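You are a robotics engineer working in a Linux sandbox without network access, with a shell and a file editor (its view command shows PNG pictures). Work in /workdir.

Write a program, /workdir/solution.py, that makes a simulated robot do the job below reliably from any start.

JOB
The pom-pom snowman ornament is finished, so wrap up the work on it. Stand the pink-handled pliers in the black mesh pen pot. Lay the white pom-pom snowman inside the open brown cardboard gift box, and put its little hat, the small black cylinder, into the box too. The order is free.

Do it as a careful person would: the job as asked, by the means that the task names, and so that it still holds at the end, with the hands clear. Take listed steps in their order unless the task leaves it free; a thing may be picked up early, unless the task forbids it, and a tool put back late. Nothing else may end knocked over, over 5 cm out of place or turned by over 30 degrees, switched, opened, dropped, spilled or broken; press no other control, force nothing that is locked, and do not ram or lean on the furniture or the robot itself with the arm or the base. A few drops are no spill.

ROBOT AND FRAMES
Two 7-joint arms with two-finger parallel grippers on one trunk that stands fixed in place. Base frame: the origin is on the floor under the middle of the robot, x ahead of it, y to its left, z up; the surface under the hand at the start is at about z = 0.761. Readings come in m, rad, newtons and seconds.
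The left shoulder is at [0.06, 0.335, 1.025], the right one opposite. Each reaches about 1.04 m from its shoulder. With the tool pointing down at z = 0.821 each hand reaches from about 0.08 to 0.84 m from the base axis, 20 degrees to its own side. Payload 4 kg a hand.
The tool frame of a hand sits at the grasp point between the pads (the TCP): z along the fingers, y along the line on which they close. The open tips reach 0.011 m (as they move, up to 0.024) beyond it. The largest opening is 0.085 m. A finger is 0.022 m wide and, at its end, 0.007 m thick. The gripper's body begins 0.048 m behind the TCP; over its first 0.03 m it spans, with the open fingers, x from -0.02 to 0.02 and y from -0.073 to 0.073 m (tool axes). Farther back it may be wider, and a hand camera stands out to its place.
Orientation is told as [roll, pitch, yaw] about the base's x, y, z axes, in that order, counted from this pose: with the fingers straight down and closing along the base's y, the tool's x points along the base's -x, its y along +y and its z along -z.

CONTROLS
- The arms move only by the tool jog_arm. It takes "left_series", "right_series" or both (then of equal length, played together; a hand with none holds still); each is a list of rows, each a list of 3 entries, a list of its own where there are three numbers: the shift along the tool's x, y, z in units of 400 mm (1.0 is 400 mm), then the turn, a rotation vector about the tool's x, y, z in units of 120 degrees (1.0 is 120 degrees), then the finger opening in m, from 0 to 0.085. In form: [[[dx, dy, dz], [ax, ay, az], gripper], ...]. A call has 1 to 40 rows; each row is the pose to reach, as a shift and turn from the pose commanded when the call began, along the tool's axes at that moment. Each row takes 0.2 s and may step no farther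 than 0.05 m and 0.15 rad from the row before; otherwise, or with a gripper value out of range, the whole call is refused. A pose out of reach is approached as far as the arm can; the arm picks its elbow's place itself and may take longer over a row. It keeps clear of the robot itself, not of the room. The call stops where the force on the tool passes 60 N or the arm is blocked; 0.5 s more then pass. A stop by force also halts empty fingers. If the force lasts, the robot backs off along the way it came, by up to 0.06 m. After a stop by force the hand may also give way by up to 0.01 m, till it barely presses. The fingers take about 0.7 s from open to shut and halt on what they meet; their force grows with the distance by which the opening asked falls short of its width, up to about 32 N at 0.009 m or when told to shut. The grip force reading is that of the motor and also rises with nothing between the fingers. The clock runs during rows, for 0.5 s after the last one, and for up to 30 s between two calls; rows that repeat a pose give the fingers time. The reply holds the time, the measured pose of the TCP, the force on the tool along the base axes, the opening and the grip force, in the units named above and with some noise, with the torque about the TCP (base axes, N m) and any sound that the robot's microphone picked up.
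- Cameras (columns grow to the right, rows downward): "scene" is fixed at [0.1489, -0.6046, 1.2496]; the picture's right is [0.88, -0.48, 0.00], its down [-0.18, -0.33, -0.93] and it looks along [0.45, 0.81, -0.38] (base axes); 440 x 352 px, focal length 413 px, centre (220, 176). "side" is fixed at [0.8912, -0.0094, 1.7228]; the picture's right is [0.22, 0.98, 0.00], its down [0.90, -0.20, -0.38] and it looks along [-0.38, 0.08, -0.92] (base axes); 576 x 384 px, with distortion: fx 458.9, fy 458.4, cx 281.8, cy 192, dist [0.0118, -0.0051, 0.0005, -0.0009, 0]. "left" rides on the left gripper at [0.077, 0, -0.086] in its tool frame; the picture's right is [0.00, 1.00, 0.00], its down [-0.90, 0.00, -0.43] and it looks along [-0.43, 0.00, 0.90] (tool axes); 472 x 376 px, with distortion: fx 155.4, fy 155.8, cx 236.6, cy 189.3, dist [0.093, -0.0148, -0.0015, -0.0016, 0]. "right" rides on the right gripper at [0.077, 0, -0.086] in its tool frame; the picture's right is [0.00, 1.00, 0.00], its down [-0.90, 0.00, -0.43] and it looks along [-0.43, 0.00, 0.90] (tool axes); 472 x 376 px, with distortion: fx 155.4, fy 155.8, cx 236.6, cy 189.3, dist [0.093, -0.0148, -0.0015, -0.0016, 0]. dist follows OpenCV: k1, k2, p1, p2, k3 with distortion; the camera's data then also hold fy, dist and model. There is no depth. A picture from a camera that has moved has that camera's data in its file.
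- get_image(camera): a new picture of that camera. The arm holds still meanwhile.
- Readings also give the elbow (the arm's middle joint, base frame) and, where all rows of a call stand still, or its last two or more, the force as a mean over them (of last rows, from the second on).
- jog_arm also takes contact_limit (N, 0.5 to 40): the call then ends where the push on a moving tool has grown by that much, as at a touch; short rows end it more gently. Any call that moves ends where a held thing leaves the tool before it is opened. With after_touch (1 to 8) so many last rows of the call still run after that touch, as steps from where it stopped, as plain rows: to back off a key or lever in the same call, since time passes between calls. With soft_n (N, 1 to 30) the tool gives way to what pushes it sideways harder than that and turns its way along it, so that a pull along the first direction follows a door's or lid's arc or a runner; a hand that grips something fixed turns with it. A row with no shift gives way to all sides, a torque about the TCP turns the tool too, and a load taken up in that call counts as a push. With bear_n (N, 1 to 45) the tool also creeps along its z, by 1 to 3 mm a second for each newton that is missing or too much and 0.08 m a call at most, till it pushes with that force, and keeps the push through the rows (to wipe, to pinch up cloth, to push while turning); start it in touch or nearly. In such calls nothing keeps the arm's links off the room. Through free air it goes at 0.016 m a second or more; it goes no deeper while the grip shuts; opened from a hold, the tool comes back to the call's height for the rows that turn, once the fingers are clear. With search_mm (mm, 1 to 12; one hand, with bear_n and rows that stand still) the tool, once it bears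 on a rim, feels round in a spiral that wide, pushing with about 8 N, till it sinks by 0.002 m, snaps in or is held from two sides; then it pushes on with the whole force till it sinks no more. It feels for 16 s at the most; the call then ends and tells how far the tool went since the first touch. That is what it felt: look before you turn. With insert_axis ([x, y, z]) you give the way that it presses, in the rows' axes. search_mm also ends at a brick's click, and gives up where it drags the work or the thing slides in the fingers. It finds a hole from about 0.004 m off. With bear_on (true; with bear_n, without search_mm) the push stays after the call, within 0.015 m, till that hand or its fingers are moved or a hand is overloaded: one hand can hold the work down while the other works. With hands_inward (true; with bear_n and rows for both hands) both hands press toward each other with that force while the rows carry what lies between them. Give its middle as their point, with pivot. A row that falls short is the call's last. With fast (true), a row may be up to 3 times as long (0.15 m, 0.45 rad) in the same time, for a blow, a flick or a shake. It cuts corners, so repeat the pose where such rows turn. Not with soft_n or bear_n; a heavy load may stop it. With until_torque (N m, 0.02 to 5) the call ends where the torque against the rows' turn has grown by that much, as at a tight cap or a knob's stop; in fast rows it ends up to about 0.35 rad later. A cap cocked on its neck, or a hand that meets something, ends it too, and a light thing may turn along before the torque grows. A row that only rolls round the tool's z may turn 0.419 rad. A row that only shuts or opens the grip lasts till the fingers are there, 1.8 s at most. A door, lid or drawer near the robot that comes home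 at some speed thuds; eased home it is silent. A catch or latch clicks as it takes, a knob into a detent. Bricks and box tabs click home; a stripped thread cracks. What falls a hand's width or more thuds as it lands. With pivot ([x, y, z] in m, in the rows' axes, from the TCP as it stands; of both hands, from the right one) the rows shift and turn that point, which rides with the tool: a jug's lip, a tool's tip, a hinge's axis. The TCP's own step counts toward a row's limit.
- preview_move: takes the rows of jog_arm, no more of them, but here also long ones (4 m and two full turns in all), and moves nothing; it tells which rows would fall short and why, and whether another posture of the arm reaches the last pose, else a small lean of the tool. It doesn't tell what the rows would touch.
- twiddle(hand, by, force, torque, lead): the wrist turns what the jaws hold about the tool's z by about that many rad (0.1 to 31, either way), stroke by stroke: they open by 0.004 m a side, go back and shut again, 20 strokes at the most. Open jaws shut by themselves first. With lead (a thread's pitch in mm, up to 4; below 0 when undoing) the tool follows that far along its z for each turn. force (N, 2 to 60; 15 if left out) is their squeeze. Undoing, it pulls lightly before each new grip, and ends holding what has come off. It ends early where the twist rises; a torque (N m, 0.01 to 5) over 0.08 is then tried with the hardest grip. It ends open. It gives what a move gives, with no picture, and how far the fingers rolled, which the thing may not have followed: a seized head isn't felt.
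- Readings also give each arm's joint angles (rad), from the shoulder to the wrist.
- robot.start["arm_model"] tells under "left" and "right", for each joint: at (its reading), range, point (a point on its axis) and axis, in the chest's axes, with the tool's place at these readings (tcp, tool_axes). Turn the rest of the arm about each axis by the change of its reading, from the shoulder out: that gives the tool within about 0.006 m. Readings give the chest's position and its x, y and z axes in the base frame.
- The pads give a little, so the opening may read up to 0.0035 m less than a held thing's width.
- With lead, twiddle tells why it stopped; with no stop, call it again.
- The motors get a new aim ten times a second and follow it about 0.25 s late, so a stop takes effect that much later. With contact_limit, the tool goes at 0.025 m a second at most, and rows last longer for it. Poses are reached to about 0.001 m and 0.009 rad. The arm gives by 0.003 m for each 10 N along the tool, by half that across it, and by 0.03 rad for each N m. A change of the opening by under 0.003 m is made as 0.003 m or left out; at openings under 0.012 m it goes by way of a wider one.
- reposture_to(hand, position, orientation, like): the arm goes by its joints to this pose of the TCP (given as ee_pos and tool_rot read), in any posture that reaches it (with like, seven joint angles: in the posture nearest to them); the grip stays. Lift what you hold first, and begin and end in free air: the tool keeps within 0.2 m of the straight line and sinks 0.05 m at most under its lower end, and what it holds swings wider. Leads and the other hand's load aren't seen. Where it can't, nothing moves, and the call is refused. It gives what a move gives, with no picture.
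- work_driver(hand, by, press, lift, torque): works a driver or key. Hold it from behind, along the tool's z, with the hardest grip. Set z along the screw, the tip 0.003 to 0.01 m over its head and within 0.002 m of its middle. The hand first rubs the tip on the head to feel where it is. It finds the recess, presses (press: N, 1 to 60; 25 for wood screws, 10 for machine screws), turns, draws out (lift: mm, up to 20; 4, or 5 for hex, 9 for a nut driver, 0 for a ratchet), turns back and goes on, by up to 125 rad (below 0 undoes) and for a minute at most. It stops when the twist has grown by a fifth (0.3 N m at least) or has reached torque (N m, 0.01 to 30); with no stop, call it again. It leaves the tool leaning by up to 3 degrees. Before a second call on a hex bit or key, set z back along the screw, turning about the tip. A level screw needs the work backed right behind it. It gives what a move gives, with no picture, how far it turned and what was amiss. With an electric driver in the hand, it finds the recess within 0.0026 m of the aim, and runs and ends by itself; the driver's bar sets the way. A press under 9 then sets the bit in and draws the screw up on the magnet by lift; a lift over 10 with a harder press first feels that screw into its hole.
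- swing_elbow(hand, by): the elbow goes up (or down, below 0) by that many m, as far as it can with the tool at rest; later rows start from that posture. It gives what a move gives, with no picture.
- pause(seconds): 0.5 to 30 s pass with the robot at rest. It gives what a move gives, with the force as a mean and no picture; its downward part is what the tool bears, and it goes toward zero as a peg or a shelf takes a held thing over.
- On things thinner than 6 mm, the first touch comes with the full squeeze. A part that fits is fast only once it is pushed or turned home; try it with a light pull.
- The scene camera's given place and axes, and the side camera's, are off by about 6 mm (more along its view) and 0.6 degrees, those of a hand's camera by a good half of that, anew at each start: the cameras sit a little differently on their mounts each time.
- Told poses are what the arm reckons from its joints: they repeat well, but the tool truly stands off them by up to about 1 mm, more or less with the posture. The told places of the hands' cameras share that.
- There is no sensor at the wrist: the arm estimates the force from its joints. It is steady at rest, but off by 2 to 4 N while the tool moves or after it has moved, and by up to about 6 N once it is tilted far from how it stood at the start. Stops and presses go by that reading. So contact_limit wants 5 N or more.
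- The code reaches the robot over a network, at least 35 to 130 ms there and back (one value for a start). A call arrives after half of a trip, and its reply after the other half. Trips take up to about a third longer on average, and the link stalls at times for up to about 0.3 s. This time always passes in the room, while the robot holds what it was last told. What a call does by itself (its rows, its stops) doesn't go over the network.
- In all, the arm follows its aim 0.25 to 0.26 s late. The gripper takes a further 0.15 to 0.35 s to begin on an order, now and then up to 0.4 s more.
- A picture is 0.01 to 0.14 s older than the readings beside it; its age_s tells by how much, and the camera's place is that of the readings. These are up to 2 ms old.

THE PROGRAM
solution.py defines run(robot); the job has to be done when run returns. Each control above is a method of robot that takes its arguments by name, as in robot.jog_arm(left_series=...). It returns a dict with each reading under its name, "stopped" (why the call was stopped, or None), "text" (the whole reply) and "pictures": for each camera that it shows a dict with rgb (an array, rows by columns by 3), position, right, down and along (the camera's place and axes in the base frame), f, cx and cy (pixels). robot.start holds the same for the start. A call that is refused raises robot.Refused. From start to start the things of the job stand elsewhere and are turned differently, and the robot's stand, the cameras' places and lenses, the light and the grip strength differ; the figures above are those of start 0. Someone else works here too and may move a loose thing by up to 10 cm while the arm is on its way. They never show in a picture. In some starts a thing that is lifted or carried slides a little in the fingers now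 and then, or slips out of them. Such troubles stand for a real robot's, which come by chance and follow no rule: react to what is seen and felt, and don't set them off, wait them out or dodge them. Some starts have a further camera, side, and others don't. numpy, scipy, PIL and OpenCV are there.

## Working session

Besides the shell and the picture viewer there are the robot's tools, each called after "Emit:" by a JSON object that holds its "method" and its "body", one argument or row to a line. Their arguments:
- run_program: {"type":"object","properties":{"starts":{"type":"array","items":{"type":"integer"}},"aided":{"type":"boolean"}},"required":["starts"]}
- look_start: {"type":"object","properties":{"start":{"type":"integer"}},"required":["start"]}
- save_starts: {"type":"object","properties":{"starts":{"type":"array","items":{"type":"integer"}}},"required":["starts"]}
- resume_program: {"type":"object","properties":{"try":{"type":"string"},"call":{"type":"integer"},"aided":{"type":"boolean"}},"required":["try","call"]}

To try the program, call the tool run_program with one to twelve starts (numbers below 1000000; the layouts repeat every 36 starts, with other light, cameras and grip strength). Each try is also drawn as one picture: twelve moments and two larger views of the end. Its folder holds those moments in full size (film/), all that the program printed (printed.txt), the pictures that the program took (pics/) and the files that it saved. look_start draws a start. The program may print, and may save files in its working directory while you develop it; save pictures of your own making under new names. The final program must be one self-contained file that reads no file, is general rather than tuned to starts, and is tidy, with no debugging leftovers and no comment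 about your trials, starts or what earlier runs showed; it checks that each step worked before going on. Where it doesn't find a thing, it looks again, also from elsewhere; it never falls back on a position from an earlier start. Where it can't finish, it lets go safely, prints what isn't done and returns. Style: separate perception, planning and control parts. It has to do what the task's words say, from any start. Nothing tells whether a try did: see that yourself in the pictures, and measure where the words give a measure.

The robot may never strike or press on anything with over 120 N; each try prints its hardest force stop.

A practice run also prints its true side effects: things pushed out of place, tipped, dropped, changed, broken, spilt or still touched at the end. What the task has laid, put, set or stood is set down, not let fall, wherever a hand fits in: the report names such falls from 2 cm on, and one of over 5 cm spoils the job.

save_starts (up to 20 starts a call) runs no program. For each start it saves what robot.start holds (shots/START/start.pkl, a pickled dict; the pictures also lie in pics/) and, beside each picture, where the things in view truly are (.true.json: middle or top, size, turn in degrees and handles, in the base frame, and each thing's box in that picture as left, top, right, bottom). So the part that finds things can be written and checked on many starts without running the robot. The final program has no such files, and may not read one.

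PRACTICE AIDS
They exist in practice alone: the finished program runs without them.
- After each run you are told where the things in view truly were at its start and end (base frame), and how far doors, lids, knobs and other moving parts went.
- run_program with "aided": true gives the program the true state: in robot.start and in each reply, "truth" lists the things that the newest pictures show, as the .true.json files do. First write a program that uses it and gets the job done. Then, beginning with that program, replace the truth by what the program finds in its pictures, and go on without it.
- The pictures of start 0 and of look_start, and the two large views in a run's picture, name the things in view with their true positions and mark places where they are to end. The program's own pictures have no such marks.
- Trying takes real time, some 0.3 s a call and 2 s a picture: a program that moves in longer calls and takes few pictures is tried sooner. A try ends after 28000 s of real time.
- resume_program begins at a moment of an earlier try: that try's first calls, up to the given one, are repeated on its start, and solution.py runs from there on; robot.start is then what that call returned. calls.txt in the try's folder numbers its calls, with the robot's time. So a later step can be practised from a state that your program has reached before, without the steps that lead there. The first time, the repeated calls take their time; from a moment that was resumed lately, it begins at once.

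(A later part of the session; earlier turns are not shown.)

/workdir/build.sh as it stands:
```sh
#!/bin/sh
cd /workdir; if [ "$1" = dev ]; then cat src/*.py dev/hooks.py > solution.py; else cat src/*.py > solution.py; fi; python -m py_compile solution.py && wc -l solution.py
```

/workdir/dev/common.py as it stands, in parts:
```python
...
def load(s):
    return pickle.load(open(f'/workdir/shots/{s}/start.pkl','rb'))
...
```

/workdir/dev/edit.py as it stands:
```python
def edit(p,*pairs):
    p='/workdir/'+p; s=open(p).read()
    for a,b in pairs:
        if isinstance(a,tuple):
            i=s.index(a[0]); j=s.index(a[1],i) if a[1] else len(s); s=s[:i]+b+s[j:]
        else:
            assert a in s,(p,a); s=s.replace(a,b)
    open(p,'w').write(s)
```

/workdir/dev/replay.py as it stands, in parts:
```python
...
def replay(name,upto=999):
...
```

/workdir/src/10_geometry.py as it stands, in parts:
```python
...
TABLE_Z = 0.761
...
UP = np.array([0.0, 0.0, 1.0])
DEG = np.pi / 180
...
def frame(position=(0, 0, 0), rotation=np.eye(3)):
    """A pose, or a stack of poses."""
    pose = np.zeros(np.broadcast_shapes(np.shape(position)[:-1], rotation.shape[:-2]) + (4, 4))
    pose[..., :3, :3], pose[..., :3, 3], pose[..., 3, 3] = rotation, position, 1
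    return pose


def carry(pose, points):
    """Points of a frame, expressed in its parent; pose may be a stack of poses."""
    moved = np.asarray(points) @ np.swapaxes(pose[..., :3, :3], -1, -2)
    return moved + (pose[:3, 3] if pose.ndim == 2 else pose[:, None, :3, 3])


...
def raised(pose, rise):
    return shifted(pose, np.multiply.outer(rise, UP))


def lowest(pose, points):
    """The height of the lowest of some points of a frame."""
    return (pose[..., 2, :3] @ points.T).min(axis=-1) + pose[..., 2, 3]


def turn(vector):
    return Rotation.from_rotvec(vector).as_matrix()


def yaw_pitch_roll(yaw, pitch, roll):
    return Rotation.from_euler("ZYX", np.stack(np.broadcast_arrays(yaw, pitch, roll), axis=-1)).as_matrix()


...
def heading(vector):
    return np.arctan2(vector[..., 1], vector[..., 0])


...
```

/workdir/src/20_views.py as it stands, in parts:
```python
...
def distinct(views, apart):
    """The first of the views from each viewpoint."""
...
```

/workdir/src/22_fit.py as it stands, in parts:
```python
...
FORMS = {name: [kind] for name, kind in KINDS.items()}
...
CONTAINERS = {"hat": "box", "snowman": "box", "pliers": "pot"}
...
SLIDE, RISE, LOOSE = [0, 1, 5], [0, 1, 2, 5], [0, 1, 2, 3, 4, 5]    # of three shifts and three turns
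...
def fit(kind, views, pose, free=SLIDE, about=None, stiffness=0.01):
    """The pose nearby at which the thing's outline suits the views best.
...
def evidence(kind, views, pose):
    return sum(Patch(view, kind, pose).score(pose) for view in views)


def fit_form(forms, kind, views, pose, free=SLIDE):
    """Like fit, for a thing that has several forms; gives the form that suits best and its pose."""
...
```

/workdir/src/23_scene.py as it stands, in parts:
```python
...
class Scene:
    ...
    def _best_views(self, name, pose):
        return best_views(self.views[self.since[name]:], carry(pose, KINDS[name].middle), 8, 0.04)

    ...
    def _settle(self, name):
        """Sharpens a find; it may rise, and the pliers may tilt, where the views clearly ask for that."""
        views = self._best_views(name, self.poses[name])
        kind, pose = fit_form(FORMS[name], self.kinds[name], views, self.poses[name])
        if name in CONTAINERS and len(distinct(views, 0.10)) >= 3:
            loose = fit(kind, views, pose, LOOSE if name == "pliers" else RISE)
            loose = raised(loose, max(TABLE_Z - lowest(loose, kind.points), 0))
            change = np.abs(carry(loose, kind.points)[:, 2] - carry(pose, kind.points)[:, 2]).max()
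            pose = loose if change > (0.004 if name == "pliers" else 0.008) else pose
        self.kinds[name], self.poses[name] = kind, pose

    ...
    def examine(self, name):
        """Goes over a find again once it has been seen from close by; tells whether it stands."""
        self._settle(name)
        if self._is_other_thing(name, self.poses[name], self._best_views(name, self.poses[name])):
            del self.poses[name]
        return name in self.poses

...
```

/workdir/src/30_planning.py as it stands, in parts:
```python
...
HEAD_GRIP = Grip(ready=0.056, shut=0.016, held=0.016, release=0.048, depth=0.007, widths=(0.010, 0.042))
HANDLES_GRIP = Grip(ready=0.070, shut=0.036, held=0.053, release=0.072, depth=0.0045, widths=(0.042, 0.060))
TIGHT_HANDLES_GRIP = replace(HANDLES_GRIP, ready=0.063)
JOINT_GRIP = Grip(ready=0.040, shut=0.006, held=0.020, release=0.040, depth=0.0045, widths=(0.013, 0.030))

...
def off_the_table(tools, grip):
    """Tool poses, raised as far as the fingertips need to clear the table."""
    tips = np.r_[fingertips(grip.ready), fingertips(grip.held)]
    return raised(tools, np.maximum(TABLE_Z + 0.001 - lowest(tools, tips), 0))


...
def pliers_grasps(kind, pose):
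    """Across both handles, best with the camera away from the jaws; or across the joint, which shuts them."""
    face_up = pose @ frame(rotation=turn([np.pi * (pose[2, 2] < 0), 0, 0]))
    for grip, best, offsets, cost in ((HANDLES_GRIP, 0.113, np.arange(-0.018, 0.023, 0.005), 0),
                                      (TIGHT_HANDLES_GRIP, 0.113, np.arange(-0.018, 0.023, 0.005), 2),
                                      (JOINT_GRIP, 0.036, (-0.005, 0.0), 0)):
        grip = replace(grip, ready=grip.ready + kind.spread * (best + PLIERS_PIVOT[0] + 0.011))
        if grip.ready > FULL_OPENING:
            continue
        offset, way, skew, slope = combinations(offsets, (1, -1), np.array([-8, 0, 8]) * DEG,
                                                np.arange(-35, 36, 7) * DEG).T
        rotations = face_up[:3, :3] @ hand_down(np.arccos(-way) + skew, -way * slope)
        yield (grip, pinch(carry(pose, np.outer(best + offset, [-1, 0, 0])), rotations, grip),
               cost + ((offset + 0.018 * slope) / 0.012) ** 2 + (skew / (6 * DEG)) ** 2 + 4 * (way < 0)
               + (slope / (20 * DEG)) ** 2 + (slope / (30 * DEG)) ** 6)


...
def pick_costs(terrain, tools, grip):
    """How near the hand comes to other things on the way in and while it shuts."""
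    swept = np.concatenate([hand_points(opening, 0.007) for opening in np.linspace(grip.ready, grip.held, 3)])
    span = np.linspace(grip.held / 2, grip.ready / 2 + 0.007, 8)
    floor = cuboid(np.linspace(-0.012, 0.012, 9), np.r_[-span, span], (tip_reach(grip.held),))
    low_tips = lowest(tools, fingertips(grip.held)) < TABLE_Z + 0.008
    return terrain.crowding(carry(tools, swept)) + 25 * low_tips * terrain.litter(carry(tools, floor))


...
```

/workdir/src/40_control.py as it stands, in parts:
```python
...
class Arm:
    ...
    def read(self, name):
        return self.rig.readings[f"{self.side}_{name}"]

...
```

Emit:
{"method": "run_program", "body": {
  "starts": [2],
  "aided": true
}}

```text
start 2: the program ran to its end; ended at 247 s after 163 calls; force stops 0; side effects: none; picture: runs/013_start2/film.png
truly, at the start (base frame, m): cutting pliers middle [0.552, 0.017, 0.766], turned 78.0 degrees; pen pot middle [0.951, 0.045, 0.81], turned 66.0 degrees; pom-pom snowman middle [0.606, -0.151, 0.784]; gift box top [0.728, -0.106, 0.765], turned -45.0 degrees; toy hat crown middle [0.467, -0.093, 0.772], turned -74.0 degrees; gift box middle [0.728, -0.106, 0.796], turned -45.0 degrees; pliers handle middle [0.573, 0.014, 0.766], turned to -0.0 degrees (shut 0.0, open 38.0); glue gun middle [0.564, -0.222, 0.81], turned 3.0 degrees; glue gun trigger middle [0.55, -0.223, 0.791], turned to -0.0 degrees (shut 0.0, open 16.0); checked ribbon middle [0.745, 0.17, 0.766], its own corners [[0.757, 0.194, 0.763], [0.686, 0.156, 0.761], [0.686, 0.156, 0.77], [0.757, 0.194, 0.772]], 36% lying open; ribbon spool middle [0.753, 0.167, 0.767], turned -69.0 degrees
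truly, at the end (base frame, m): cutting pliers middle [0.579, 0.04, 0.766], turned 83.0 degrees; pen pot middle [0.951, 0.045, 0.81], turned 66.0 degrees; pom-pom snowman middle [0.606, -0.151, 0.784]; gift box top [0.728, -0.106, 0.765], turned -45.0 degrees; toy hat crown middle [0.467, -0.093, 0.772], turned -74.0 degrees; gift box middle [0.728, -0.106, 0.796], turned -45.0 degrees; pliers handle middle [0.6, 0.039, 0.766], turned to -0.0 degrees (shut 0.0, open 38.0); pipe cleaner middle [0.761, 0.017, 0.763]; glue gun middle [0.564, -0.222, 0.81], turned 3.0 degrees; checked ribbon middle [0.745, 0.17, 0.766], its own corners [[0.757, 0.194, 0.763], [0.686, 0.156, 0.761], [0.686, 0.156, 0.77], [0.757, 0.194, 0.772]], 36% lying open; ribbon spool middle [0.753, 0.167, 0.767], turned -69.0 degrees; drip tile middle [0.643, -0.23, 0.763], turned -87.0 degrees; pipe cleaner middle [0.802, 0.125, 0.763]; yarn end middle [0.857, -0.152, 0.776]; grey second winding arch middle [0.849, 0.194, 0.769], turned to 0.0 degrees (shut 0.0, open 120.0); pom-pom maker middle [0.862, 0.199, 0.771], turned -60.0 degrees
truly, parts that move: pliers handle turns from 0 (shut) to 38 (open) degrees: -0 at the start, -0 to -0 on the way, -0 at the end; glue gun trigger turns from 0 (shut) to 16 (open) degrees: -0 at the start, -0 to -0 on the way, -0 at the end; grey second winding arch turns from 0 (shut) to 120 (open) degrees: 0 at the start, 0 to 0 on the way, 0 at the end; grey first winding arch turns from 0 (shut) to 120 (open) degrees: -0 at the start, -0 to -0 on the way, -0 at the end; brown second winding arch turns from 0 (shut) to 120 (open) degrees: -0 at the start, -0 to -0 on the way, -0 at the end
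touch 0.085 tips z 761.0 F [-0.3, 0.8, 0.6]
touch 0.07 tips z 760.5 F [-0.2, -0.2, 1.8]
touch 0.063 tips z 760.6 F [-1.0, -0.3, 1.5]
clear 1 tips 1.3 -> 1.5 F 0.9 w 0.0540 held w 0.0540
clear 5 tips 5.5 -> 12.6 F 1.6 w 0.0363 held w 0.0363
clear 4 tips 4.4 -> 5.1 F 2.3 w 0.0531 LOST in lift ugh (stopped in row 3 (left hand): the h
clear 3 tips 2.7 -> 3.2 F 1.3 w 0.0540 LOST in swing ugh (out of reach)
clear 2 tips 2.9 -> 2.9 F 1.4 w 0.0540 held w 0.0540
clear 1 tips 1.0 -> 1.1 F 1.7 w 0.0540 held w 0.0544
clear 0 tips -0.4 -> 0.3 F 2.6 w 0.0540 held w 0.0540
clear -1 tips -0.0 -> 0.2 F 1.8 w 0.0540 LOST in swing ugh (out of reach)
clear -2 tips -1.2 -> 0.2 F 2.4 w 0.0540 held w 0.0544
t 246 looks 23 cpu 38
```

```bash
cd /workdir && grep -n -B3 -A1 "^[0-9]*  l 1  .* w 0.0[67]" runs/013_start2/calls.log | grep -v look | sed -e 's/, /,/g' | cut -c1-150 | awk 'NR>14 && NR<60' | grep -B1 -A2 -E "\[-?[0-9]+,-?[0-9]+,(89|90)[0-9]\]" | head -30
```

```text
--
44-81  l 8  [554,-19,902] [0,0,78] q [0.5,0.8,-0.2,1.1,0.1,1.3,1.1] F [0,0,0] w 0.054 35.2  
45-82  l 5  [556,-17,801] [0,0,78] q [0.6,0.9,-0.1,1.2,0.1,1.0,1.1] F [-1,1,0] w 0.054 35.2  
46-84  l 1 G [555,-19,783] [0,0,78] q [0.5,1.0,-0.1,1.2,0.1,1.0,1.1] F [-1,0,1] w 0.054 34.7  
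47:85  l 1  [555,-19,783] [0,0,78] q [0.5,1.0,-0.1,1.2,0.1,1.0,1.1] F [-1,0,1] w 0.0699 0.0  
48-88 rise l 6  [556,-19,896] [0,0,78] q [0.5,0.8,-0.2,1.1,0.1,1.2,1.1] F [-1,0,0] w 0.0699 0.0  
50-      search pliers 3 views ([564,17,766],'tilt',0,'agree 0.70','') true [553,16,766]
51:93  l 1  [556,-19,898] [0,0,79] q [0.5,0.8,-0.1,1.1,0.1,1.2,1.1] F [0,0,0] w 0.0699 0.0  
--
59-106  l 8  [557,-19,907] [0,0,79] q [0.5,0.8,-0.2,1.0,0.1,1.3,1.1] F [-1,0,1] w 0.0359 0.0  
60-108  l 6  [557,-18,805] [0,0,79] q [0.5,0.9,-0.1,1.2,0.1,1.0,1.1] F [-1,0,2] w 0.0359 0.1  
61-110  l 1 G [557,-18,794] [0,0,79] q [0.5,0.9,-0.1,1.2,0.1,1.0,1.1] F [-1,0,1] w 0.0363 0.6 stopped in row 1 (left hand): the force on the tool chan
62:111  l 1  [557,-18,794] [0,0,79] q [0.5,0.9,-0.1,1.2,0.1,1.0,1.1] F [0,0,0] w 0.0703 0.1  
63-113 rise l 6  [556,-18,898] [0,0,79] q [0.5,0.8,-0.2,1.1,0.1,1.2,1.1] F [0,0,0] w 0.0703 0.0  
65-      search pliers 3 views ([567,16,766],'tilt',0,'agree 0.70','') true [555,15,766]
66:118  l 1  [560,-19,897] [0,0,79] q [0.5,0.8,-0.2,1.1,0.1,1.3,1.1] F [0,0,-1] w 0.0703 0.0  
--
69-122  l 3  [560,-20,786] [0,0,79] q [0.5,1.0,-0.2,1.2,0.2,1.0,1.1] F [0,0,0] w 0.0703 0.1  
--
72:125  l 1  [560,-19,818] [0,0,79] q [0.5,0.9,-0.2,1.2,0.1,1.1,1.1] F [-2,0,1] w 0.0703 0.0  
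73-127 rise l 4  [560,-19,898] [0,0,79] q [0.5,0.8,-0.2,1.1,0.1,1.2,1.1] F [-1,0,0] w 0.0703 0.0  
75-      search pliers 3 views ([579,14,766],'tilt',0,'agree 0.70','') true [568,13,766]
76:132  l 1  [576,-22,898] [0,0,85] q [0.5,0.9,-0.2,1.0,0.1,1.3,1.0] F [0,0,1] w 0.0703 0.0  
--
81-138  l 3  [575,-20,834] [0,0,85] q [0.5,0.9,-0.2,1.1,0.1,1.1,1.0] F [-1,1,-2] w 0.054 35.1  
82-139  l 4  [575,-22,904] [0,0,85] q [0.5,0.9,-0.2,1.0,0.1,1.3,1.0] F [0,-1,-2] w 0.054 35.0  
83-142  l 8  [576,-21,904] [0,-33,85] q [0.8,1.3,0.3,0.1,0.2,2.1,1.0] F [-1,-2,-1] w 0.054 34.6  left hand out of reach,approached as far as the arm c
84:143  l 1  [576,-21,904] [0,-33,85] q [0.8,1.3,0.3,0.1,0.2,2.1,1.0] F [-1,-3,0] w 0.0699 0.1  heard: thud
--
95-159  l 8  [576,-6,904] [0,0,82] q [0.6,0.8,0.1,1.0,-0.1,1.3,1.2] F [-1,0,-1] w 0.054 34.9  
```

```bash
cd /workdir && python - <<'E'
import sys; sys.path.insert(0,'dev')
from edit import edit
edit('src/30_planning.py',
("release=0.072, depth=0.0045","release=0.072, depth=0.012"),
("release=0.040, depth=0.0045","release=0.040, depth=0.010"),
('''"""Tool poses, raised as far as the fingertips need to clear the table."""''','''"""Tool poses, raised so far that the fingertips at most brush the table as they shut."""'''),
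("TABLE_Z + 0.001 - lowest(tools, tips)","TABLE_Z - 0.0015 - lowest(tools, tips)"),
("""    face_up = pose @ frame(rotation=turn([np.pi * (pose[2, 2] < 0), 0, 0]))
""","""    bank = np.arcsin(pose[2, 1]) * np.sign(pose[2, 2])
    axes = yaw_pitch_roll(heading(pose[:3, 0]), 0, bank * (abs(bank) > 12 * DEG))
"""),
("face_up[:3, :3] @ hand_down","axes @ hand_down"),
("((offset + 0.018 * slope) / 0.012) ** 2","(offset / 0.012) ** 2"),
("+ 25 * low_tips","+ 40 * low_tips"))
edit('src/23_scene.py',
(('        """Sharpens a find; it may rise','        self.kinds[name], self.poses[name] = kind, pose'),
'''        """Sharpens a find; it lies flat on the table unless views from several sides clearly speak against that."""
        views = self._best_views(name, self.poses[name])
        kind, pose = fit_form(FORMS[name], self.kinds[name], views, self.poses[name])
        if name in CONTAINERS and len(distinct(views, 0.10)) >= 3:
            flat = fit(kind, views, frame([*pose[:2, 3], TABLE_Z + kind.rest], turn(heading(pose[:3, 0]) * UP)))
            loose = fit(kind, views, pose, LOOSE if name == "pliers" else RISE)
            loose = raised(loose, max(TABLE_Z - lowest(loose, kind.points), 0))
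            rise = np.max(carry(loose, kind.points)[:, 2] - carry(flat, kind.points)[:, 2])
            flat_evidence, loose_evidence = evidence(kind, views, flat), evidence(kind, views, loose)
            print(name, len(views), round(1e3*rise), round(flat_evidence), round(loose_evidence))
            pose = loose if rise > 0.007 and loose_evidence - flat_evidence > 0.1 * abs(loose_evidence) else flat
'''))
E
cat > dev/t5.py <<'E'
import sys; names=sys.argv[1:]; sys.argv=sys.argv[:1]
exec(open('/workdir/dev/replay.py').read())
for n in names:
    L=pickle.load(open(f'/workdir/runs/{n}/log.pkl','rb'))['log']
    i=next(i for i,e in enumerate(L) if e['load'] and e['load']['name']=='pliers')
    sc,log=replay(n,i-3); sc.examine('pliers'); p=sc.poses['pliers']; print('   pliers z',carry(p,[[0,0,0],[-.113,.022,0],[-.113,-.022,0]])[:,2]*1e3,log[i-3]['truth']['cutting pliers']['centre'])
E
(python dev/t5.py 011_start1 011_start33 010_start14 > /tmp/a.txt 2>&1 & python dev/t5.py 011_start5 011_start34 011_start18 > /tmp/b.txt 2>&1; wait); cat /tmp/a.txt /tmp/b.txt | grep -v -e "end \[" -e stowed | cut -c1-180
```

```text
pliers 7 4 1166 1199
snowman 8 0 2022 2013
hat 8 0 65 59
011_start1 5 ['box d[-3.  0.  0.]', 'pot d[-3. -3.  0.]', 'pliers d[ 9.  2. -6.]', 'snowman d[5. 1. 3.]', 'hat d[-1.  0.  0.]']
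pliers 8 13 2749 2772
   pliers z [766. 766. 766.] [0.709, 0.069, 0.772]
pliers 8 8 840 678
snowman 8 0 3183 3182
hat 7 0 -76 -79
011_start33 5 ['box d[0. 2. 0.]', 'pot d[-1.  3.  0.]', 'pliers d[ 8. -4. -3.]', 'snowman d[ 2. -2.  3.]', 'hat d[-0.  3.  0.]']
pliers 8 4 5303 5306
   pliers z [766. 766. 766.] [0.852, -0.051, 0.769]
pliers 7 15 1103 59
snowman 8 0 2601 2577
hat 8 0 259 257
010_start14 5 ['box d[ 1. -2. -1.]', 'pot d[-1. -6.  0.]', 'pliers d[  3. -11.  -1.]', 'snowman d[6. 2. 3.]', 'hat d[2. 1. 0.]']
pliers 8 11 3580 3451
   pliers z [766. 766. 766.] [0.736, 0.07, 0.767]
pliers 8 2 1192 1131
snowman 8 0 4001 4002
hat 8 0 260 258
011_start5 5 ['box d[1. 0. 0.]', 'pot d[-1. -3.  0.]', 'pliers d[ -1. -10.   0.]', 'snowman d[ 5. -3.  3.]', 'hat d[ 1. -1. -1.]']
pliers 8 1 11056 9661
   pliers z [766. 766. 766.] [0.643, 0.099, 0.766]
pliers 7 2 191 -37
snowman 8 0 1622 1608
hat 7 0 134 131
011_start34 5 ['box d[-1. -1.  0.]', 'pot d[ 0. -4.  0.]', 'pliers d[2. 7. 0.]', 'snowman d[6. 1. 3.]', 'hat d[1. 0. 0.]']
pliers 8 1 934 833
   pliers z [766. 766. 766.] [0.776, 0.227, 0.766]
pliers 6 5 745 696
snowman 8 3 2740 2782
hat 8 0 143 142
011_start18 5 ['box d[ 0.  0. -1.]', 'pot d[1. 0. 0.]', 'pliers d[-5.  7.  0.]', 'snowman d[ 2. -2.  3.]', 'hat d[1. 2. 0.]']
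hat 3 0 370 360
   9 recover moved hat d[ 2. -0. -1.]
hat 3 0 172 84
   15 recover search hat d[ 2. -2.  0.] 0.5s
pliers 8 5 1184 1117
   pliers z [766. 766. 766.] [0.775, 0.248, 0.766]
```

```bash
cd /workdir && sed -i '/print(name, len(views)/d' src/23_scene.py && ./build.sh dev
```

```text
1833 solution.py
```

Emit:
{"method": "run_program", "body": {
  "starts": [2,3,4,6,7,8,10,33],
  "aided": true
}}

```text
start 2: the program ran to its end; ended at 174 s after 126 calls; force stops 0; side effects: none; picture: runs/014_start2/film.png
truly, at the start (base frame, m): cutting pliers middle [0.552, 0.017, 0.766], turned 78.0 degrees; pen pot middle [0.951, 0.045, 0.81], turned 66.0 degrees; pom-pom snowman middle [0.606, -0.151, 0.784]; gift box top [0.728, -0.106, 0.765], turned -45.0 degrees; toy hat crown middle [0.467, -0.093, 0.772], turned -74.0 degrees; gift box middle [0.728, -0.106, 0.796], turned -45.0 degrees; pliers handle middle [0.573, 0.014, 0.766], turned to -0.0 degrees (shut 0.0, open 38.0); glue gun middle [0.564, -0.222, 0.81], turned 3.0 degrees; glue gun trigger middle [0.55, -0.223, 0.791], turned to -0.0 degrees (shut 0.0, open 16.0); checked ribbon middle [0.745, 0.17, 0.766], its own corners [[0.757, 0.194, 0.763], [0.686, 0.156, 0.761], [0.686, 0.156, 0.77], [0.757, 0.194, 0.772]], 36% lying open; ribbon spool middle [0.753, 0.167, 0.767], turned -69.0 degrees
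truly, at the end (base frame, m): cutting pliers middle [0.967, 0.031, 0.843], turned 175.0 degrees; pen pot middle [0.951, 0.045, 0.81], turned 66.0 degrees; pom-pom snowman middle [0.73, -0.111, 0.789]; toy hat crown middle [0.758, -0.101, 0.776], turned -48.0 degrees; gift box middle [0.728, -0.106, 0.796], turned -45.0 degrees; pliers handle middle [0.971, 0.052, 0.841], turned to 0.0 degrees (shut 0.0, open 38.0); pipe cleaner middle [0.802, 0.125, 0.763]; grey second winding arch middle [0.849, 0.194, 0.769], turned to 0.0 degrees (shut 0.0, open 120.0); pom-pom maker middle [0.862, 0.199, 0.771], turned -60.0 degrees; pipe cleaner middle [0.761, 0.017, 0.763]; grey first winding arch middle [0.874, 0.204, 0.769], turned to -0.0 degrees (shut 0.0, open 120.0); ribbon spool middle [0.753, 0.167, 0.767], turned -69.0 degrees; brown first winding arch middle [0.925, 0.207, 0.769], turned to 0.0 degrees (shut 0.0, open 120.0); pom-pom maker middle [0.911, 0.216, 0.771], turned -115.0 degrees; checked ribbon middle [0.745, 0.17, 0.766], its own corners [[0.757, 0.194, 0.763], [0.686, 0.156, 0.761], [0.686, 0.156, 0.77], [0.757, 0.194, 0.772]], 36% lying open; brown second winding arch middle [0.897, 0.225, 0.769], turned to -0.0 degrees (shut 0.0, open 120.0)
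truly, parts that move: pliers handle turns from 0 (shut) to 38 (open) degrees: -0 at the start, -0 to -0 on the way, 0 at the end; glue gun trigger turns from 0 (shut) to 16 (open) degrees: -0 at the start, -0 to -0 on the way, -0 at the end; grey second winding arch turns from 0 (shut) to 120 (open) degrees: 0 at the start, 0 to 0 on the way, 0 at the end; grey first winding arch turns from 0 (shut) to 120 (open) degrees: -0 at the start, -0 to -0 on the way, -0 at the end; brown second winding arch turns from 0 (shut) to 120 (open) degrees: -0 at the start, -0 to -0 on the way, -0 at the end; heat switch slides from 0 (shut) to 5 (open) mm: -0 at the start, -0 to -0 on the way, -0 at the end; wire stand turns from 0 (shut) to 100 (open) degrees: -0 at the start, -0 to -0 on the way, -0 at the end; brown first winding arch turns from 0 (shut) to 120 (open) degrees: 0 at the start, 0 to 0 on the way, 0 at the end
Setback with the hat: the hat is no longer where it was.
Done: the hat into the box.
Done: the snowman into the box.
Done: the pliers into the pot.
t 173 looks 43 cpu 43

start 3: the program ran to its end; ended at 150 s after 113 calls; force stops 0; side effects: none; picture: runs/014_start3/film.png
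truly, at the start (base frame, m): cutting pliers middle [0.503, 0.083, 0.766], turned 165.0 degrees; pen pot middle [0.773, 0.26, 0.81], turned -16.0 degrees; pom-pom snowman middle [0.635, -0.128, 0.784]; gift box top [0.482, -0.051, 0.765], turned 128.0 degrees; toy hat crown middle [0.446, -0.244, 0.772], turned 123.0 degrees; gift box middle [0.482, -0.051, 0.796], turned 128.0 degrees; glue gun middle [0.656, -0.208, 0.81], turned 48.0 degrees; glue gun trigger middle [0.646, -0.219, 0.791], turned to -0.0 degrees (shut 0.0, open 16.0); checked ribbon middle [0.507, 0.197, 0.766], its own corners [[0.498, 0.223, 0.763], [0.475, 0.145, 0.761], [0.476, 0.145, 0.77], [0.498, 0.223, 0.772]], 36% lying open; ribbon spool middle [0.514, 0.2, 0.767], turned -24.0 degrees; pliers handle middle [0.508, 0.104, 0.766], turned to -0.0 degrees (shut 0.0, open 38.0); pipe cleaner middle [0.579, 0.205, 0.763]; grey second winding arch middle [0.563, 0.287, 0.769], turned to 0.0 degrees (shut 0.0, open 120.0); pom-pom maker middle [0.569, 0.3, 0.771], turned -15.0 degrees; grey first winding arch middle [0.574, 0.312, 0.769], turned to -0.0 degrees (shut 0.0, open 120.0); pipe cleaner middle [0.626, 0.1, 0.763]
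truly, at the end (base frame, m): cutting pliers middle [0.762, 0.256, 0.834], turned -31.0 degrees; pen pot middle [0.773, 0.26, 0.81], turned -16.0 degrees; pom-pom snowman middle [0.487, -0.048, 0.789]; gift box top [0.482, -0.051, 0.765], turned 128.0 degrees; toy hat crown middle [0.455, -0.053, 0.776], turned 100.0 degrees; gift box middle [0.482, -0.051, 0.796], turned 128.0 degrees; pliers handle middle [0.774, 0.274, 0.833], turned to 0.0 degrees (shut 0.0, open 38.0); brown first winding arch middle [0.608, 0.35, 0.769], turned to 0.0 degrees (shut 0.0, open 120.0); pom-pom maker middle [0.592, 0.347, 0.771], turned -70.0 degrees; pom-pom maker middle [0.569, 0.3, 0.771], turned -15.0 degrees; grey first winding arch middle [0.574, 0.312, 0.769], turned to -0.0 degrees (shut 0.0, open 120.0); grey second winding arch middle [0.563, 0.287, 0.769], turned to 0.0 degrees (shut 0.0, open 120.0); brown second winding arch middle [0.576, 0.343, 0.769], turned to -0.0 degrees (shut 0.0, open 120.0); pipe cleaner middle [0.579, 0.205, 0.763]; ribbon spool middle [0.514, 0.2, 0.767], turned -24.0 degrees; checked ribbon middle [0.507, 0.197, 0.766], its own corners [[0.498, 0.223, 0.763], [0.475, 0.145, 0.761], [0.476, 0.145, 0.77], [0.498, 0.223, 0.772]], 36% lying open
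truly, parts that move: glue gun trigger turns from 0 (shut) to 16 (open) degrees: -0 at the start, -0 to -0 on the way, -0 at the end; pliers handle turns from 0 (shut) to 38 (open) degrees: -0 at the start, -0 to -0 on the way, 0 at the end; grey second winding arch turns from 0 (shut) to 120 (open) degrees: 0 at the start, 0 to 0 on the way, 0 at the end; grey first winding arch turns from 0 (shut) to 120 (open) degrees: -0 at the start, -0 to -0 on the way, -0 at the end; brown second winding arch turns from 0 (shut) to 120 (open) degrees: -0 at the start, -0 to -0 on the way, -0 at the end; heat switch slides from 0 (shut) to 5 (open) mm: -0 at the start, -0 to -0 on the way, -0 at the end; wire stand turns from 0 (shut) to 100 (open) degrees: -0 at the start, -0 to -0 on the way, -0 at the end; brown first winding arch turns from 0 (shut) to 120 (open) degrees: 0 at the start, 0 to 0 on the way, 0 at the end
Done: the hat into the box.
Done: the snowman into the box.
Done: the pliers into the pot.
t 150 looks 38 cpu 42

start 4: the program ran to its end; ended at 184 s after 132 calls; force stops 0; side effects: none; picture: runs/014_start4/film.png
truly, at the start (base frame, m): cutting pliers middle [0.466, 0.049, 0.766], turned 48.0 degrees; pen pot middle [0.907, -0.043, 0.81], turned 147.0 degrees; pom-pom snowman middle [0.536, -0.151, 0.784]; gift box top [0.62, -0.108, 0.766], turned 133.0 degrees; toy hat crown middle [0.458, -0.091, 0.772], turned -142.0 degrees; gift box middle [0.621, -0.109, 0.797], turned 133.0 degrees; glue gun middle [0.494, -0.223, 0.81], turned 3.0 degrees; glue gun trigger middle [0.479, -0.223, 0.791], turned to -0.0 degrees (shut 0.0, open 16.0); pliers handle middle [0.483, 0.035, 0.766], turned to -0.0 degrees (shut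 0.0, open 38.0)
truly, at the end (base frame, m): cutting pliers middle [0.917, -0.053, 0.844], turned -149.0 degrees; pen pot middle [0.907, -0.043, 0.81], turned 147.0 degrees; pom-pom snowman middle [0.624, -0.113, 0.79]; gift box top [0.621, -0.108, 0.766], turned 133.0 degrees; toy hat crown middle [0.616, -0.143, 0.776], turned 145.0 degrees; gift box middle [0.621, -0.109, 0.797], turned 133.0 degrees; pliers handle middle [0.924, -0.033, 0.841], turned to 0.0 degrees (shut 0.0, open 38.0); pipe cleaner middle [0.691, 0.017, 0.763]; pipe cleaner middle [0.731, 0.124, 0.763]; yarn ball middle [0.808, -0.212, 0.806], turned -115.0 degrees; grey second winding arch middle [0.778, 0.194, 0.769], turned to 0.0 degrees (shut 0.0, open 120.0); pom-pom maker middle [0.791, 0.199, 0.771], turned -60.0 degrees; grey first winding arch middle [0.803, 0.204, 0.769], turned to -0.0 degrees (shut 0.0, open 120.0); ribbon spool middle [0.682, 0.167, 0.767], turned -69.0 degrees; brown first winding arch middle [0.854, 0.207, 0.769], turned to 0.0 degrees (shut 0.0, open 120.0); pom-pom maker middle [0.84, 0.216, 0.771], turned -115.0 degrees
truly, parts that move: glue gun trigger turns from 0 (shut) to 16 (open) degrees: -0 at the start, -0 to -0 on the way, -0 at the end; pliers handle turns from 0 (shut) to 38 (open) degrees: -0 at the start, -0 to -0 on the way, 0 at the end; grey second winding arch turns from 0 (shut) to 120 (open) degrees: 0 at the start, 0 to 0 on the way, 0 at the end; grey first winding arch turns from 0 (shut) to 120 (open) degrees: -0 at the start, -0 to -0 on the way, -0 at the end; brown second winding arch turns from 0 (shut) to 120 (open) degrees: -0 at the start, -0 to -0 on the way, -0 at the end; wire stand turns from 0 (shut) to 100 (open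) degrees: -0 at the start, -0 to -0 on the way, -0 at the end; heat switch slides from 0 (shut) to 5 (open) mm: -0 at the start, -0 to -0 on the way, -0 at the end; brown first winding arch turns from 0 (shut) to 120 (open) degrees: 0 at the start, 0 to 0 on the way, 0 at the end
Setback with the hat: the right hand did not get through (stopped in row 6 (right hand): the held thing left the tool; the commanded pose is now the measured one).
Setback with the hat: the hat is no longer where it was.
Done: the hat into the box.
Done: the snowman into the box.
Done: the pliers into the pot.
t 184 looks 45 cpu 52

start 6: the program ran to its end; ended at 156 s after 113 calls; force stops 0; side effects: none; picture: runs/014_start6/film.png
truly, at the start (base frame, m): cutting pliers middle [0.591, 0.196, 0.766], turned 48.0 degrees; pen pot middle [0.943, 0.1, 0.81], turned 162.0 degrees; pom-pom snowman middle [0.606, -0.08, 0.784]; gift box top [0.731, -0.052, 0.765], turned -23.0 degrees; toy hat crown middle [0.512, 0.119, 0.772], turned 135.0 degrees; gift box middle [0.731, -0.052, 0.796], turned -23.0 degrees; glue gun middle [0.564, -0.152, 0.81], turned 3.0 degrees; wire stand middle [0.6, -0.15, 0.767], turned to -0.0 degrees (shut 0.0, open 100.0); drip tile middle [0.643, -0.159, 0.763], turned -87.0 degrees
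truly, at the end (base frame, m): cutting pliers middle [0.931, 0.096, 0.834], turned -36.0 degrees; pen pot middle [0.943, 0.1, 0.81], turned 162.0 degrees; pom-pom snowman middle [0.735, -0.049, 0.791]; toy hat crown middle [0.758, -0.035, 0.776], turned 176.0 degrees; gift box middle [0.731, -0.052, 0.796], turned -23.0 degrees; pliers handle middle [0.943, 0.113, 0.833], turned to -0.0 degrees (shut 0.0, open 38.0); pipe cleaner middle [0.802, 0.195, 0.763]; pipe cleaner middle [0.761, 0.088, 0.763]; grey second winding arch middle [0.849, 0.265, 0.769], turned to 0.0 degrees (shut 0.0, open 120.0); pom-pom maker middle [0.862, 0.269, 0.771], turned -60.0 degrees; ribbon spool middle [0.753, 0.238, 0.767], turned -69.0 degrees; grey first winding arch middle [0.874, 0.274, 0.769], turned to -0.0 degrees (shut 0.0, open 120.0); checked ribbon middle [0.745, 0.24, 0.766], its own corners [[0.757, 0.265, 0.763], [0.686, 0.226, 0.761], [0.686, 0.226, 0.77], [0.757, 0.265, 0.772]], 36% lying open; brown first winding arch middle [0.925, 0.277, 0.769], turned to 0.0 degrees (shut 0.0, open 120.0); pom-pom maker middle [0.911, 0.286, 0.771], turned -115.0 degrees; brown second winding arch middle [0.897, 0.295, 0.769], turned to -0.0 degrees (shut 0.0, open 120.0)
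truly, parts that move: wire stand turns from 0 (shut) to 100 (open) degrees: -0 at the start, -0 to -0 on the way, -0 at the end; pliers handle turns from 0 (shut) to 38 (open) degrees: -0 at the start, -0 to -0 on the way, -0 at the end; grey second winding arch turns from 0 (shut) to 120 (open) degrees: 0 at the start, 0 to 0 on the way, 0 at the end; grey first winding arch turns from 0 (shut) to 120 (open) degrees: -0 at the start, -0 to -0 on the way, -0 at the end; brown second winding arch turns from 0 (shut) to 120 (open) degrees: -0 at the start, -0 to -0 on the way, -0 at the end; heat switch slides from 0 (shut) to 5 (open) mm: -0 at the start, -0 to -0 on the way, -0 at the end; glue gun trigger turns from 0 (shut) to 16 (open) degrees: -0 at the start, -0 to -0 on the way, -0 at the end; brown first winding arch turns from 0 (shut) to 120 (open) degrees: 0 at the start, 0 to 0 on the way, 0 at the end
Done: the hat into the box.
Done: the snowman into the box.
Done: the pliers into the pot.
t 155 looks 38 cpu 37

start 7: the program ran to its end; ended at 188 s after 153 calls; force stops 0; side effects: none; picture: runs/014_start7/film.png
truly, at the start (base frame, m): cutting pliers middle [0.517, 0.062, 0.766], turned 134.0 degrees; pen pot middle [0.814, 0.272, 0.81], turned -177.0 degrees; pom-pom snowman middle [0.635, -0.128, 0.784]; gift box top [0.713, -0.006, 0.765], turned 164.0 degrees; toy hat crown middle [0.41, -0.237, 0.772], turned -100.0 degrees; gift box middle [0.713, -0.006, 0.796], turned 164.0 degrees; checked ribbon middle [0.507, 0.197, 0.766], its own corners [[0.498, 0.223, 0.763], [0.475, 0.145, 0.761], [0.476, 0.145, 0.77], [0.498, 0.223, 0.772]], 36% lying open; ribbon spool middle [0.514, 0.2, 0.767], turned -24.0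 degrees; pliers handle middle [0.531, 0.078, 0.766], turned to -0.0 degrees (shut 0.0, open 38.0); grey second winding arch middle [0.563, 0.287, 0.769], turned to 0.0 degrees (shut 0.0, open 120.0); pipe cleaner middle [0.579, 0.205, 0.763]; pom-pom maker middle [0.569, 0.3, 0.771], turned -15.0 degrees; grey first winding arch middle [0.574, 0.312, 0.769], turned to -0.0 degrees (shut 0.0, open 120.0); brown second winding arch middle [0.576, 0.343, 0.769], turned to -0.0 degrees (shut 0.0, open 120.0); pom-pom maker middle [0.592, 0.347, 0.771], turned -70.0 degrees; pipe cleaner middle [0.626, 0.1, 0.763]
truly, at the end (base frame, m): cutting pliers middle [0.804, 0.264, 0.834], turned -17.0 degrees; pen pot middle [0.814, 0.272, 0.81], turned -177.0 degrees; pom-pom snowman middle [0.698, -0.004, 0.794]; toy hat crown middle [0.734, 0.01, 0.776], turned -105.0 degrees; gift box middle [0.713, -0.006, 0.796], turned 164.0 degrees; pliers handle middle [0.811, 0.285, 0.833], turned to -0.0 degrees (shut 0.0, open 38.0); brown first winding arch middle [0.608, 0.35, 0.769], turned to 0.0 degrees (shut 0.0, open 120.0); pom-pom maker middle [0.592, 0.347, 0.771], turned -70.0 degrees; grey first winding arch middle [0.574, 0.312, 0.769], turned to -0.0 degrees (shut 0.0, open 120.0); pom-pom maker middle [0.569, 0.3, 0.771], turned -15.0 degrees; grey second winding arch middle [0.563, 0.287, 0.769], turned to 0.0 degrees (shut 0.0, open 120.0); pipe cleaner middle [0.579, 0.205, 0.763]; brown second winding arch middle [0.576, 0.343, 0.769], turned to -0.0 degrees (shut 0.0, open 120.0); pipe cleaner middle [0.626, 0.1, 0.763]; ribbon spool middle [0.514, 0.2, 0.767], turned -24.0 degrees; checked ribbon middle [0.507, 0.197, 0.766], its own corners [[0.498, 0.223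, 0.763], [0.475, 0.145, 0.761], [0.476, 0.145, 0.77], [0.498, 0.223, 0.772]], 36% lying open
truly, parts that move: pliers handle turns from 0 (shut) to 38 (open) degrees: -0 at the start, -0 to -0 on the way, -0 at the end; grey second winding arch turns from 0 (shut) to 120 (open) degrees: 0 at the start, 0 to 0 on the way, 0 at the end; grey first winding arch turns from 0 (shut) to 120 (open) degrees: -0 at the start, -0 to -0 on the way, -0 at the end; brown second winding arch turns from 0 (shut) to 120 (open) degrees: -0 at the start, -0 to -0 on the way, -0 at the end; brown first winding arch turns from 0 (shut) to 120 (open) degrees: 0 at the start, 0 to 0 on the way, 0 at the end; wire stand turns from 0 (shut) to 100 (open) degrees: -0 at the start, -0 to -0 on the way, -0 at the end; heat switch slides from 0 (shut) to 5 (open) mm: -0 at the start, -0 to -0 on the way, -0 at the end; glue gun trigger turns from 0 (shut) to 16 (open) degrees: -0 at the start, -0 to -0 on the way, -0 at the end
Setback with the hat: the hat is no longer where it was.
Setback with the hat: the hat does not show between the fingers.
Setback with the hat: the hat does not show between the fingers.
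Done: the hat into the box.
Done: the snowman into the box.
Done: the pliers into the pot.
t 187 looks 51 cpu 46

start 8: the program ran to its end; ended at 172 s after 128 calls; force stops 0; side effects: none; picture: runs/014_start8/film.png
truly, at the start (base frame, m): cutting pliers middle [0.551, 0.026, 0.766], turned 173.0 degrees; pen pot middle [0.82, 0.181, 0.81], turned -53.0 degrees; pom-pom snowman middle [0.685, -0.178, 0.784]; gift box top [0.74, -0.06, 0.765], turned 0.0 degrees; toy hat crown middle [0.529, -0.115, 0.772], turned 150.0 degrees; gift box middle [0.74, -0.06, 0.796], turned 0.0 degrees; glue gun middle [0.706, -0.258, 0.81], turned 48.0 degrees; pliers handle middle [0.552, 0.048, 0.766], turned to -0.0 degrees (shut 0.0, open 38.0)
truly, at the end (base frame, m): cutting pliers middle [0.838, 0.169, 0.843], turned -175.0 degrees; pen pot middle [0.82, 0.181, 0.81], turned -53.0 degrees; pom-pom snowman middle [0.73, -0.063, 0.79]; gift box top [0.74, -0.06, 0.765], turned 0.0 degrees; toy hat crown middle [0.759, -0.033, 0.776], turned 27.0 degrees; gift box middle [0.74, -0.06, 0.796], turned 0.0 degrees; pliers handle middle [0.839, 0.191, 0.841], turned to 0.7 degrees (shut 0.0, open 38.0); pipe cleaner middle [0.629, 0.155, 0.763]; pom-pom maker middle [0.619, 0.25, 0.771], turned -15.0 degrees; grey second winding arch middle [0.613, 0.237, 0.769], turned to 0.0 degrees (shut 0.0, open 120.0); grey first winding arch middle [0.624, 0.262, 0.769], turned to -0.0 degrees (shut 0.0, open 120.0); brown first winding arch middle [0.658, 0.3, 0.769], turned to 0.0 degrees (shut 0.0, open 120.0); pom-pom maker middle [0.642, 0.297, 0.771], turned -70.0 degrees; brown second winding arch middle [0.626, 0.293, 0.769], turned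 to -0.0 degrees (shut 0.0, open 120.0); ribbon spool middle [0.564, 0.15, 0.767], turned -24.0 degrees; pipe cleaner middle [0.676, 0.043, 0.763]
truly, parts that move: pliers handle turns from 0 (shut) to 38 (open) degrees: -0 at the start, -0 to 0.7 on the way, 0.7 at the end; grey second winding arch turns from 0 (shut) to 120 (open) degrees: 0 at the start, 0 to 0 on the way, 0 at the end; grey first winding arch turns from 0 (shut) to 120 (open) degrees: -0 at the start, -0 to -0 on the way, -0 at the end; brown second winding arch turns from 0 (shut) to 120 (open) degrees: -0 at the start, -0 to -0 on the way, -0 at the end; brown first winding arch turns from 0 (shut) to 120 (open) degrees: 0 at the start, 0 to 0 on the way, 0 at the end; wire stand turns from 0 (shut) to 100 (open) degrees: -0 at the start, -0 to -0 on the way, -0 at the end; heat switch slides from 0 (shut) to 5 (open) mm: -0 at the start, -0 to -0 on the way, -0 at the end; glue gun trigger turns from 0 (shut) to 16 (open) degrees: -0 at the start, -0 to -0 on the way, -0 at the end
Setback with the pliers: the left hand did not get through (stopped in row 6 (left hand): the held thing left the tool; the commanded pose is now the measured one).
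Done: the hat into the box.
Done: the snowman into the box.
Done: the pliers into the pot.
t 172 looks 43 cpu 40

start 10: the program ran to its end; ended at 154 s after 117 calls; force stops 0; side effects: none; picture: runs/014_start10/film.png
truly, at the start (base frame, m): cutting pliers middle [0.674, 0.15, 0.766], turned -66.0 degrees; pen pot middle [0.995, 0.014, 0.81], turned -38.0 degrees; pom-pom snowman middle [0.642, -0.115, 0.784]; gift box top [0.746, -0.069, 0.765], turned -69.0 degrees; toy hat crown middle [0.566, 0.079, 0.772], turned -132.0 degrees; gift box middle [0.746, -0.069, 0.796], turned -69.0 degrees; glue gun middle [0.6, -0.187, 0.81], turned 3.0 degrees; drip tile middle [0.678, -0.195, 0.763], turned -87.0 degrees
truly, at the end (base frame, m): cutting pliers middle [1.008, -0.002, 0.842], turned 143.0 degrees; pen pot middle [0.995, 0.014, 0.81], turned -39.0 degrees; pom-pom snowman middle [0.743, -0.062, 0.79]; gift box top [0.747, -0.07, 0.765], turned -69.0 degrees; toy hat crown middle [0.78, -0.079, 0.776], turned 159.0 degrees; gift box middle [0.747, -0.07, 0.796], turned -69.0 degrees; pliers handle middle [1.017, 0.018, 0.841], turned to 0.0 degrees (shut 0.0, open 38.0); pipe cleaner middle [0.797, 0.053, 0.763]; pipe cleaner middle [0.837, 0.16, 0.763]; yarn end middle [0.892, -0.117, 0.776]; grey second winding arch middle [0.884, 0.229, 0.769], turned to 0.0 degrees (shut 0.0, open 120.0); pom-pom maker middle [0.897, 0.234, 0.771], turned -60.0 degrees; grey first winding arch middle [0.909, 0.239, 0.769], turned to -0.0 degrees (shut 0.0, open 120.0); ribbon spool middle [0.788, 0.202, 0.767], turned -69.0 degrees; checked ribbon middle [0.78, 0.205, 0.766], its own corners [[0.793, 0.23, 0.763], [0.721,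 0.191, 0.761], [0.722, 0.191, 0.77], [0.793, 0.23, 0.772]], 36% lying open; brown first winding arch middle [0.96, 0.242, 0.769], turned to 0.0 degrees (shut 0.0, open 120.0)
truly, parts that move: pliers handle turns from 0 (shut) to 38 (open) degrees: 0 at the start, 0 to 0 on the way, 0 at the end; grey second winding arch turns from 0 (shut) to 120 (open) degrees: 0 at the start, 0 to 0 on the way, 0 at the end; grey first winding arch turns from 0 (shut) to 120 (open) degrees: -0 at the start, -0 to -0 on the way, -0 at the end; glue gun trigger turns from 0 (shut) to 16 (open) degrees: -0 at the start, -0 to -0 on the way, -0 at the end; wire stand turns from 0 (shut) to 100 (open) degrees: -0 at the start, -0 to -0 on the way, -0 at the end; heat switch slides from 0 (shut) to 5 (open) mm: -0 at the start, -0 to -0 on the way, -0 at the end; brown second winding arch turns from 0 (shut) to 120 (open) degrees: -0 at the start, -0 to -0 on the way, -0 at the end; brown first winding arch turns from 0 (shut) to 120 (open) degrees: 0 at the start, 0 to 0 on the way, 0 at the end
Setback with the snowman: the snowman does not show between the fingers.
Done: the hat into the box.
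Done: the snowman into the box.
Done: the pliers into the pot.
t 154 looks 39 cpu 36

start 33: the program ran to its end; ended at 184 s after 138 calls; force stops 0; side effects: none; picture: runs/014_start33/film.png
truly, at the start (base frame, m): cutting pliers middle [0.852, -0.051, 0.769], turned 42.0 degrees; pen pot middle [0.993, -0.129, 0.81], turned -11.0 degrees; pom-pom snowman middle [0.606, -0.221, 0.784]; gift box top [0.728, -0.177, 0.765], turned -45.0 degrees; toy hat crown middle [0.509, -0.218, 0.772], turned 179.0 degrees; gift box middle [0.728, -0.177, 0.796], turned -45.0 degrees; glue gun middle [0.564, -0.293, 0.81], turned 3.0 degrees; glue gun trigger middle [0.55, -0.294, 0.791], turned to -0.0 degrees (shut 0.0, open 16.0); drip tile middle [0.643, -0.301, 0.763], turned -87.0 degrees
truly, at the end (base frame, m): cutting pliers middle [0.986, -0.12, 0.834], turned -2.0 degrees; pen pot middle [0.993, -0.129, 0.81], turned -11.0 degrees; pom-pom snowman middle [0.723, -0.186, 0.792]; gift box top [0.73, -0.174, 0.765], turned -46.0 degrees; toy hat crown middle [0.737, -0.143, 0.776], turned -137.0 degrees; gift box middle [0.73, -0.174, 0.796], turned -46.0 degrees; pliers handle middle [0.987, -0.142, 0.833], turned to -0.0 degrees (shut 0.0, open 38.0); yarn end middle [0.857, -0.223, 0.776]; yarn ball middle [0.878, -0.283, 0.806], turned -115.0 degrees; pipe cleaner middle [0.761, -0.053, 0.763]; pipe cleaner middle [0.802, 0.054, 0.763]; grey second winding arch middle [0.849, 0.123, 0.769], turned to 0.0 degrees (shut 0.0, open 120.0); pom-pom maker middle [0.862, 0.128, 0.771], turned -60.0 degrees; grey first winding arch middle [0.874, 0.133, 0.769], turned to -0.0 degrees (shut 0.0, open 120.0); brown first winding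 arch middle [0.925, 0.136, 0.769], turned to 0.0 degrees (shut 0.0, open 120.0); ribbon spool middle [0.753, 0.096, 0.767], turned -69.0 degrees
truly, parts that move: glue gun trigger turns from 0 (shut) to 16 (open) degrees: -0 at the start, -0 to -0 on the way, -0 at the end; grey second winding arch turns from 0 (shut) to 120 (open) degrees: 0 at the start, 0 to 0 on the way, 0 at the end; grey first winding arch turns from 0 (shut) to 120 (open) degrees: -0 at the start, -0 to -0 on the way, -0 at the end; pliers handle turns from 0 (shut) to 38 (open) degrees: 0 at the start, 0 to 1.8 on the way, -0 at the end; heat switch slides from 0 (shut) to 5 (open) mm: -0 at the start, -0 to -0 on the way, -0 at the end; wire stand turns from 0 (shut) to 100 (open) degrees: -0 at the start, -0 to -0 on the way, -0 at the end; brown first winding arch turns from 0 (shut) to 120 (open) degrees: 0 at the start, 0 to 0 on the way, 0 at the end; brown second winding arch turns from 0 (shut) to 120 (open) degrees: -0 at the start, -0 to -0 on the way, -0 at the end
Setback with the pliers: the right hand did not get through (stopped in row 7 (right hand): the held thing left the tool; the commanded pose is now the measured one).
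Done: the hat into the box.
Done: the snowman into the box.
Done: the pliers into the pot.
t 184 looks 46 cpu 53
```

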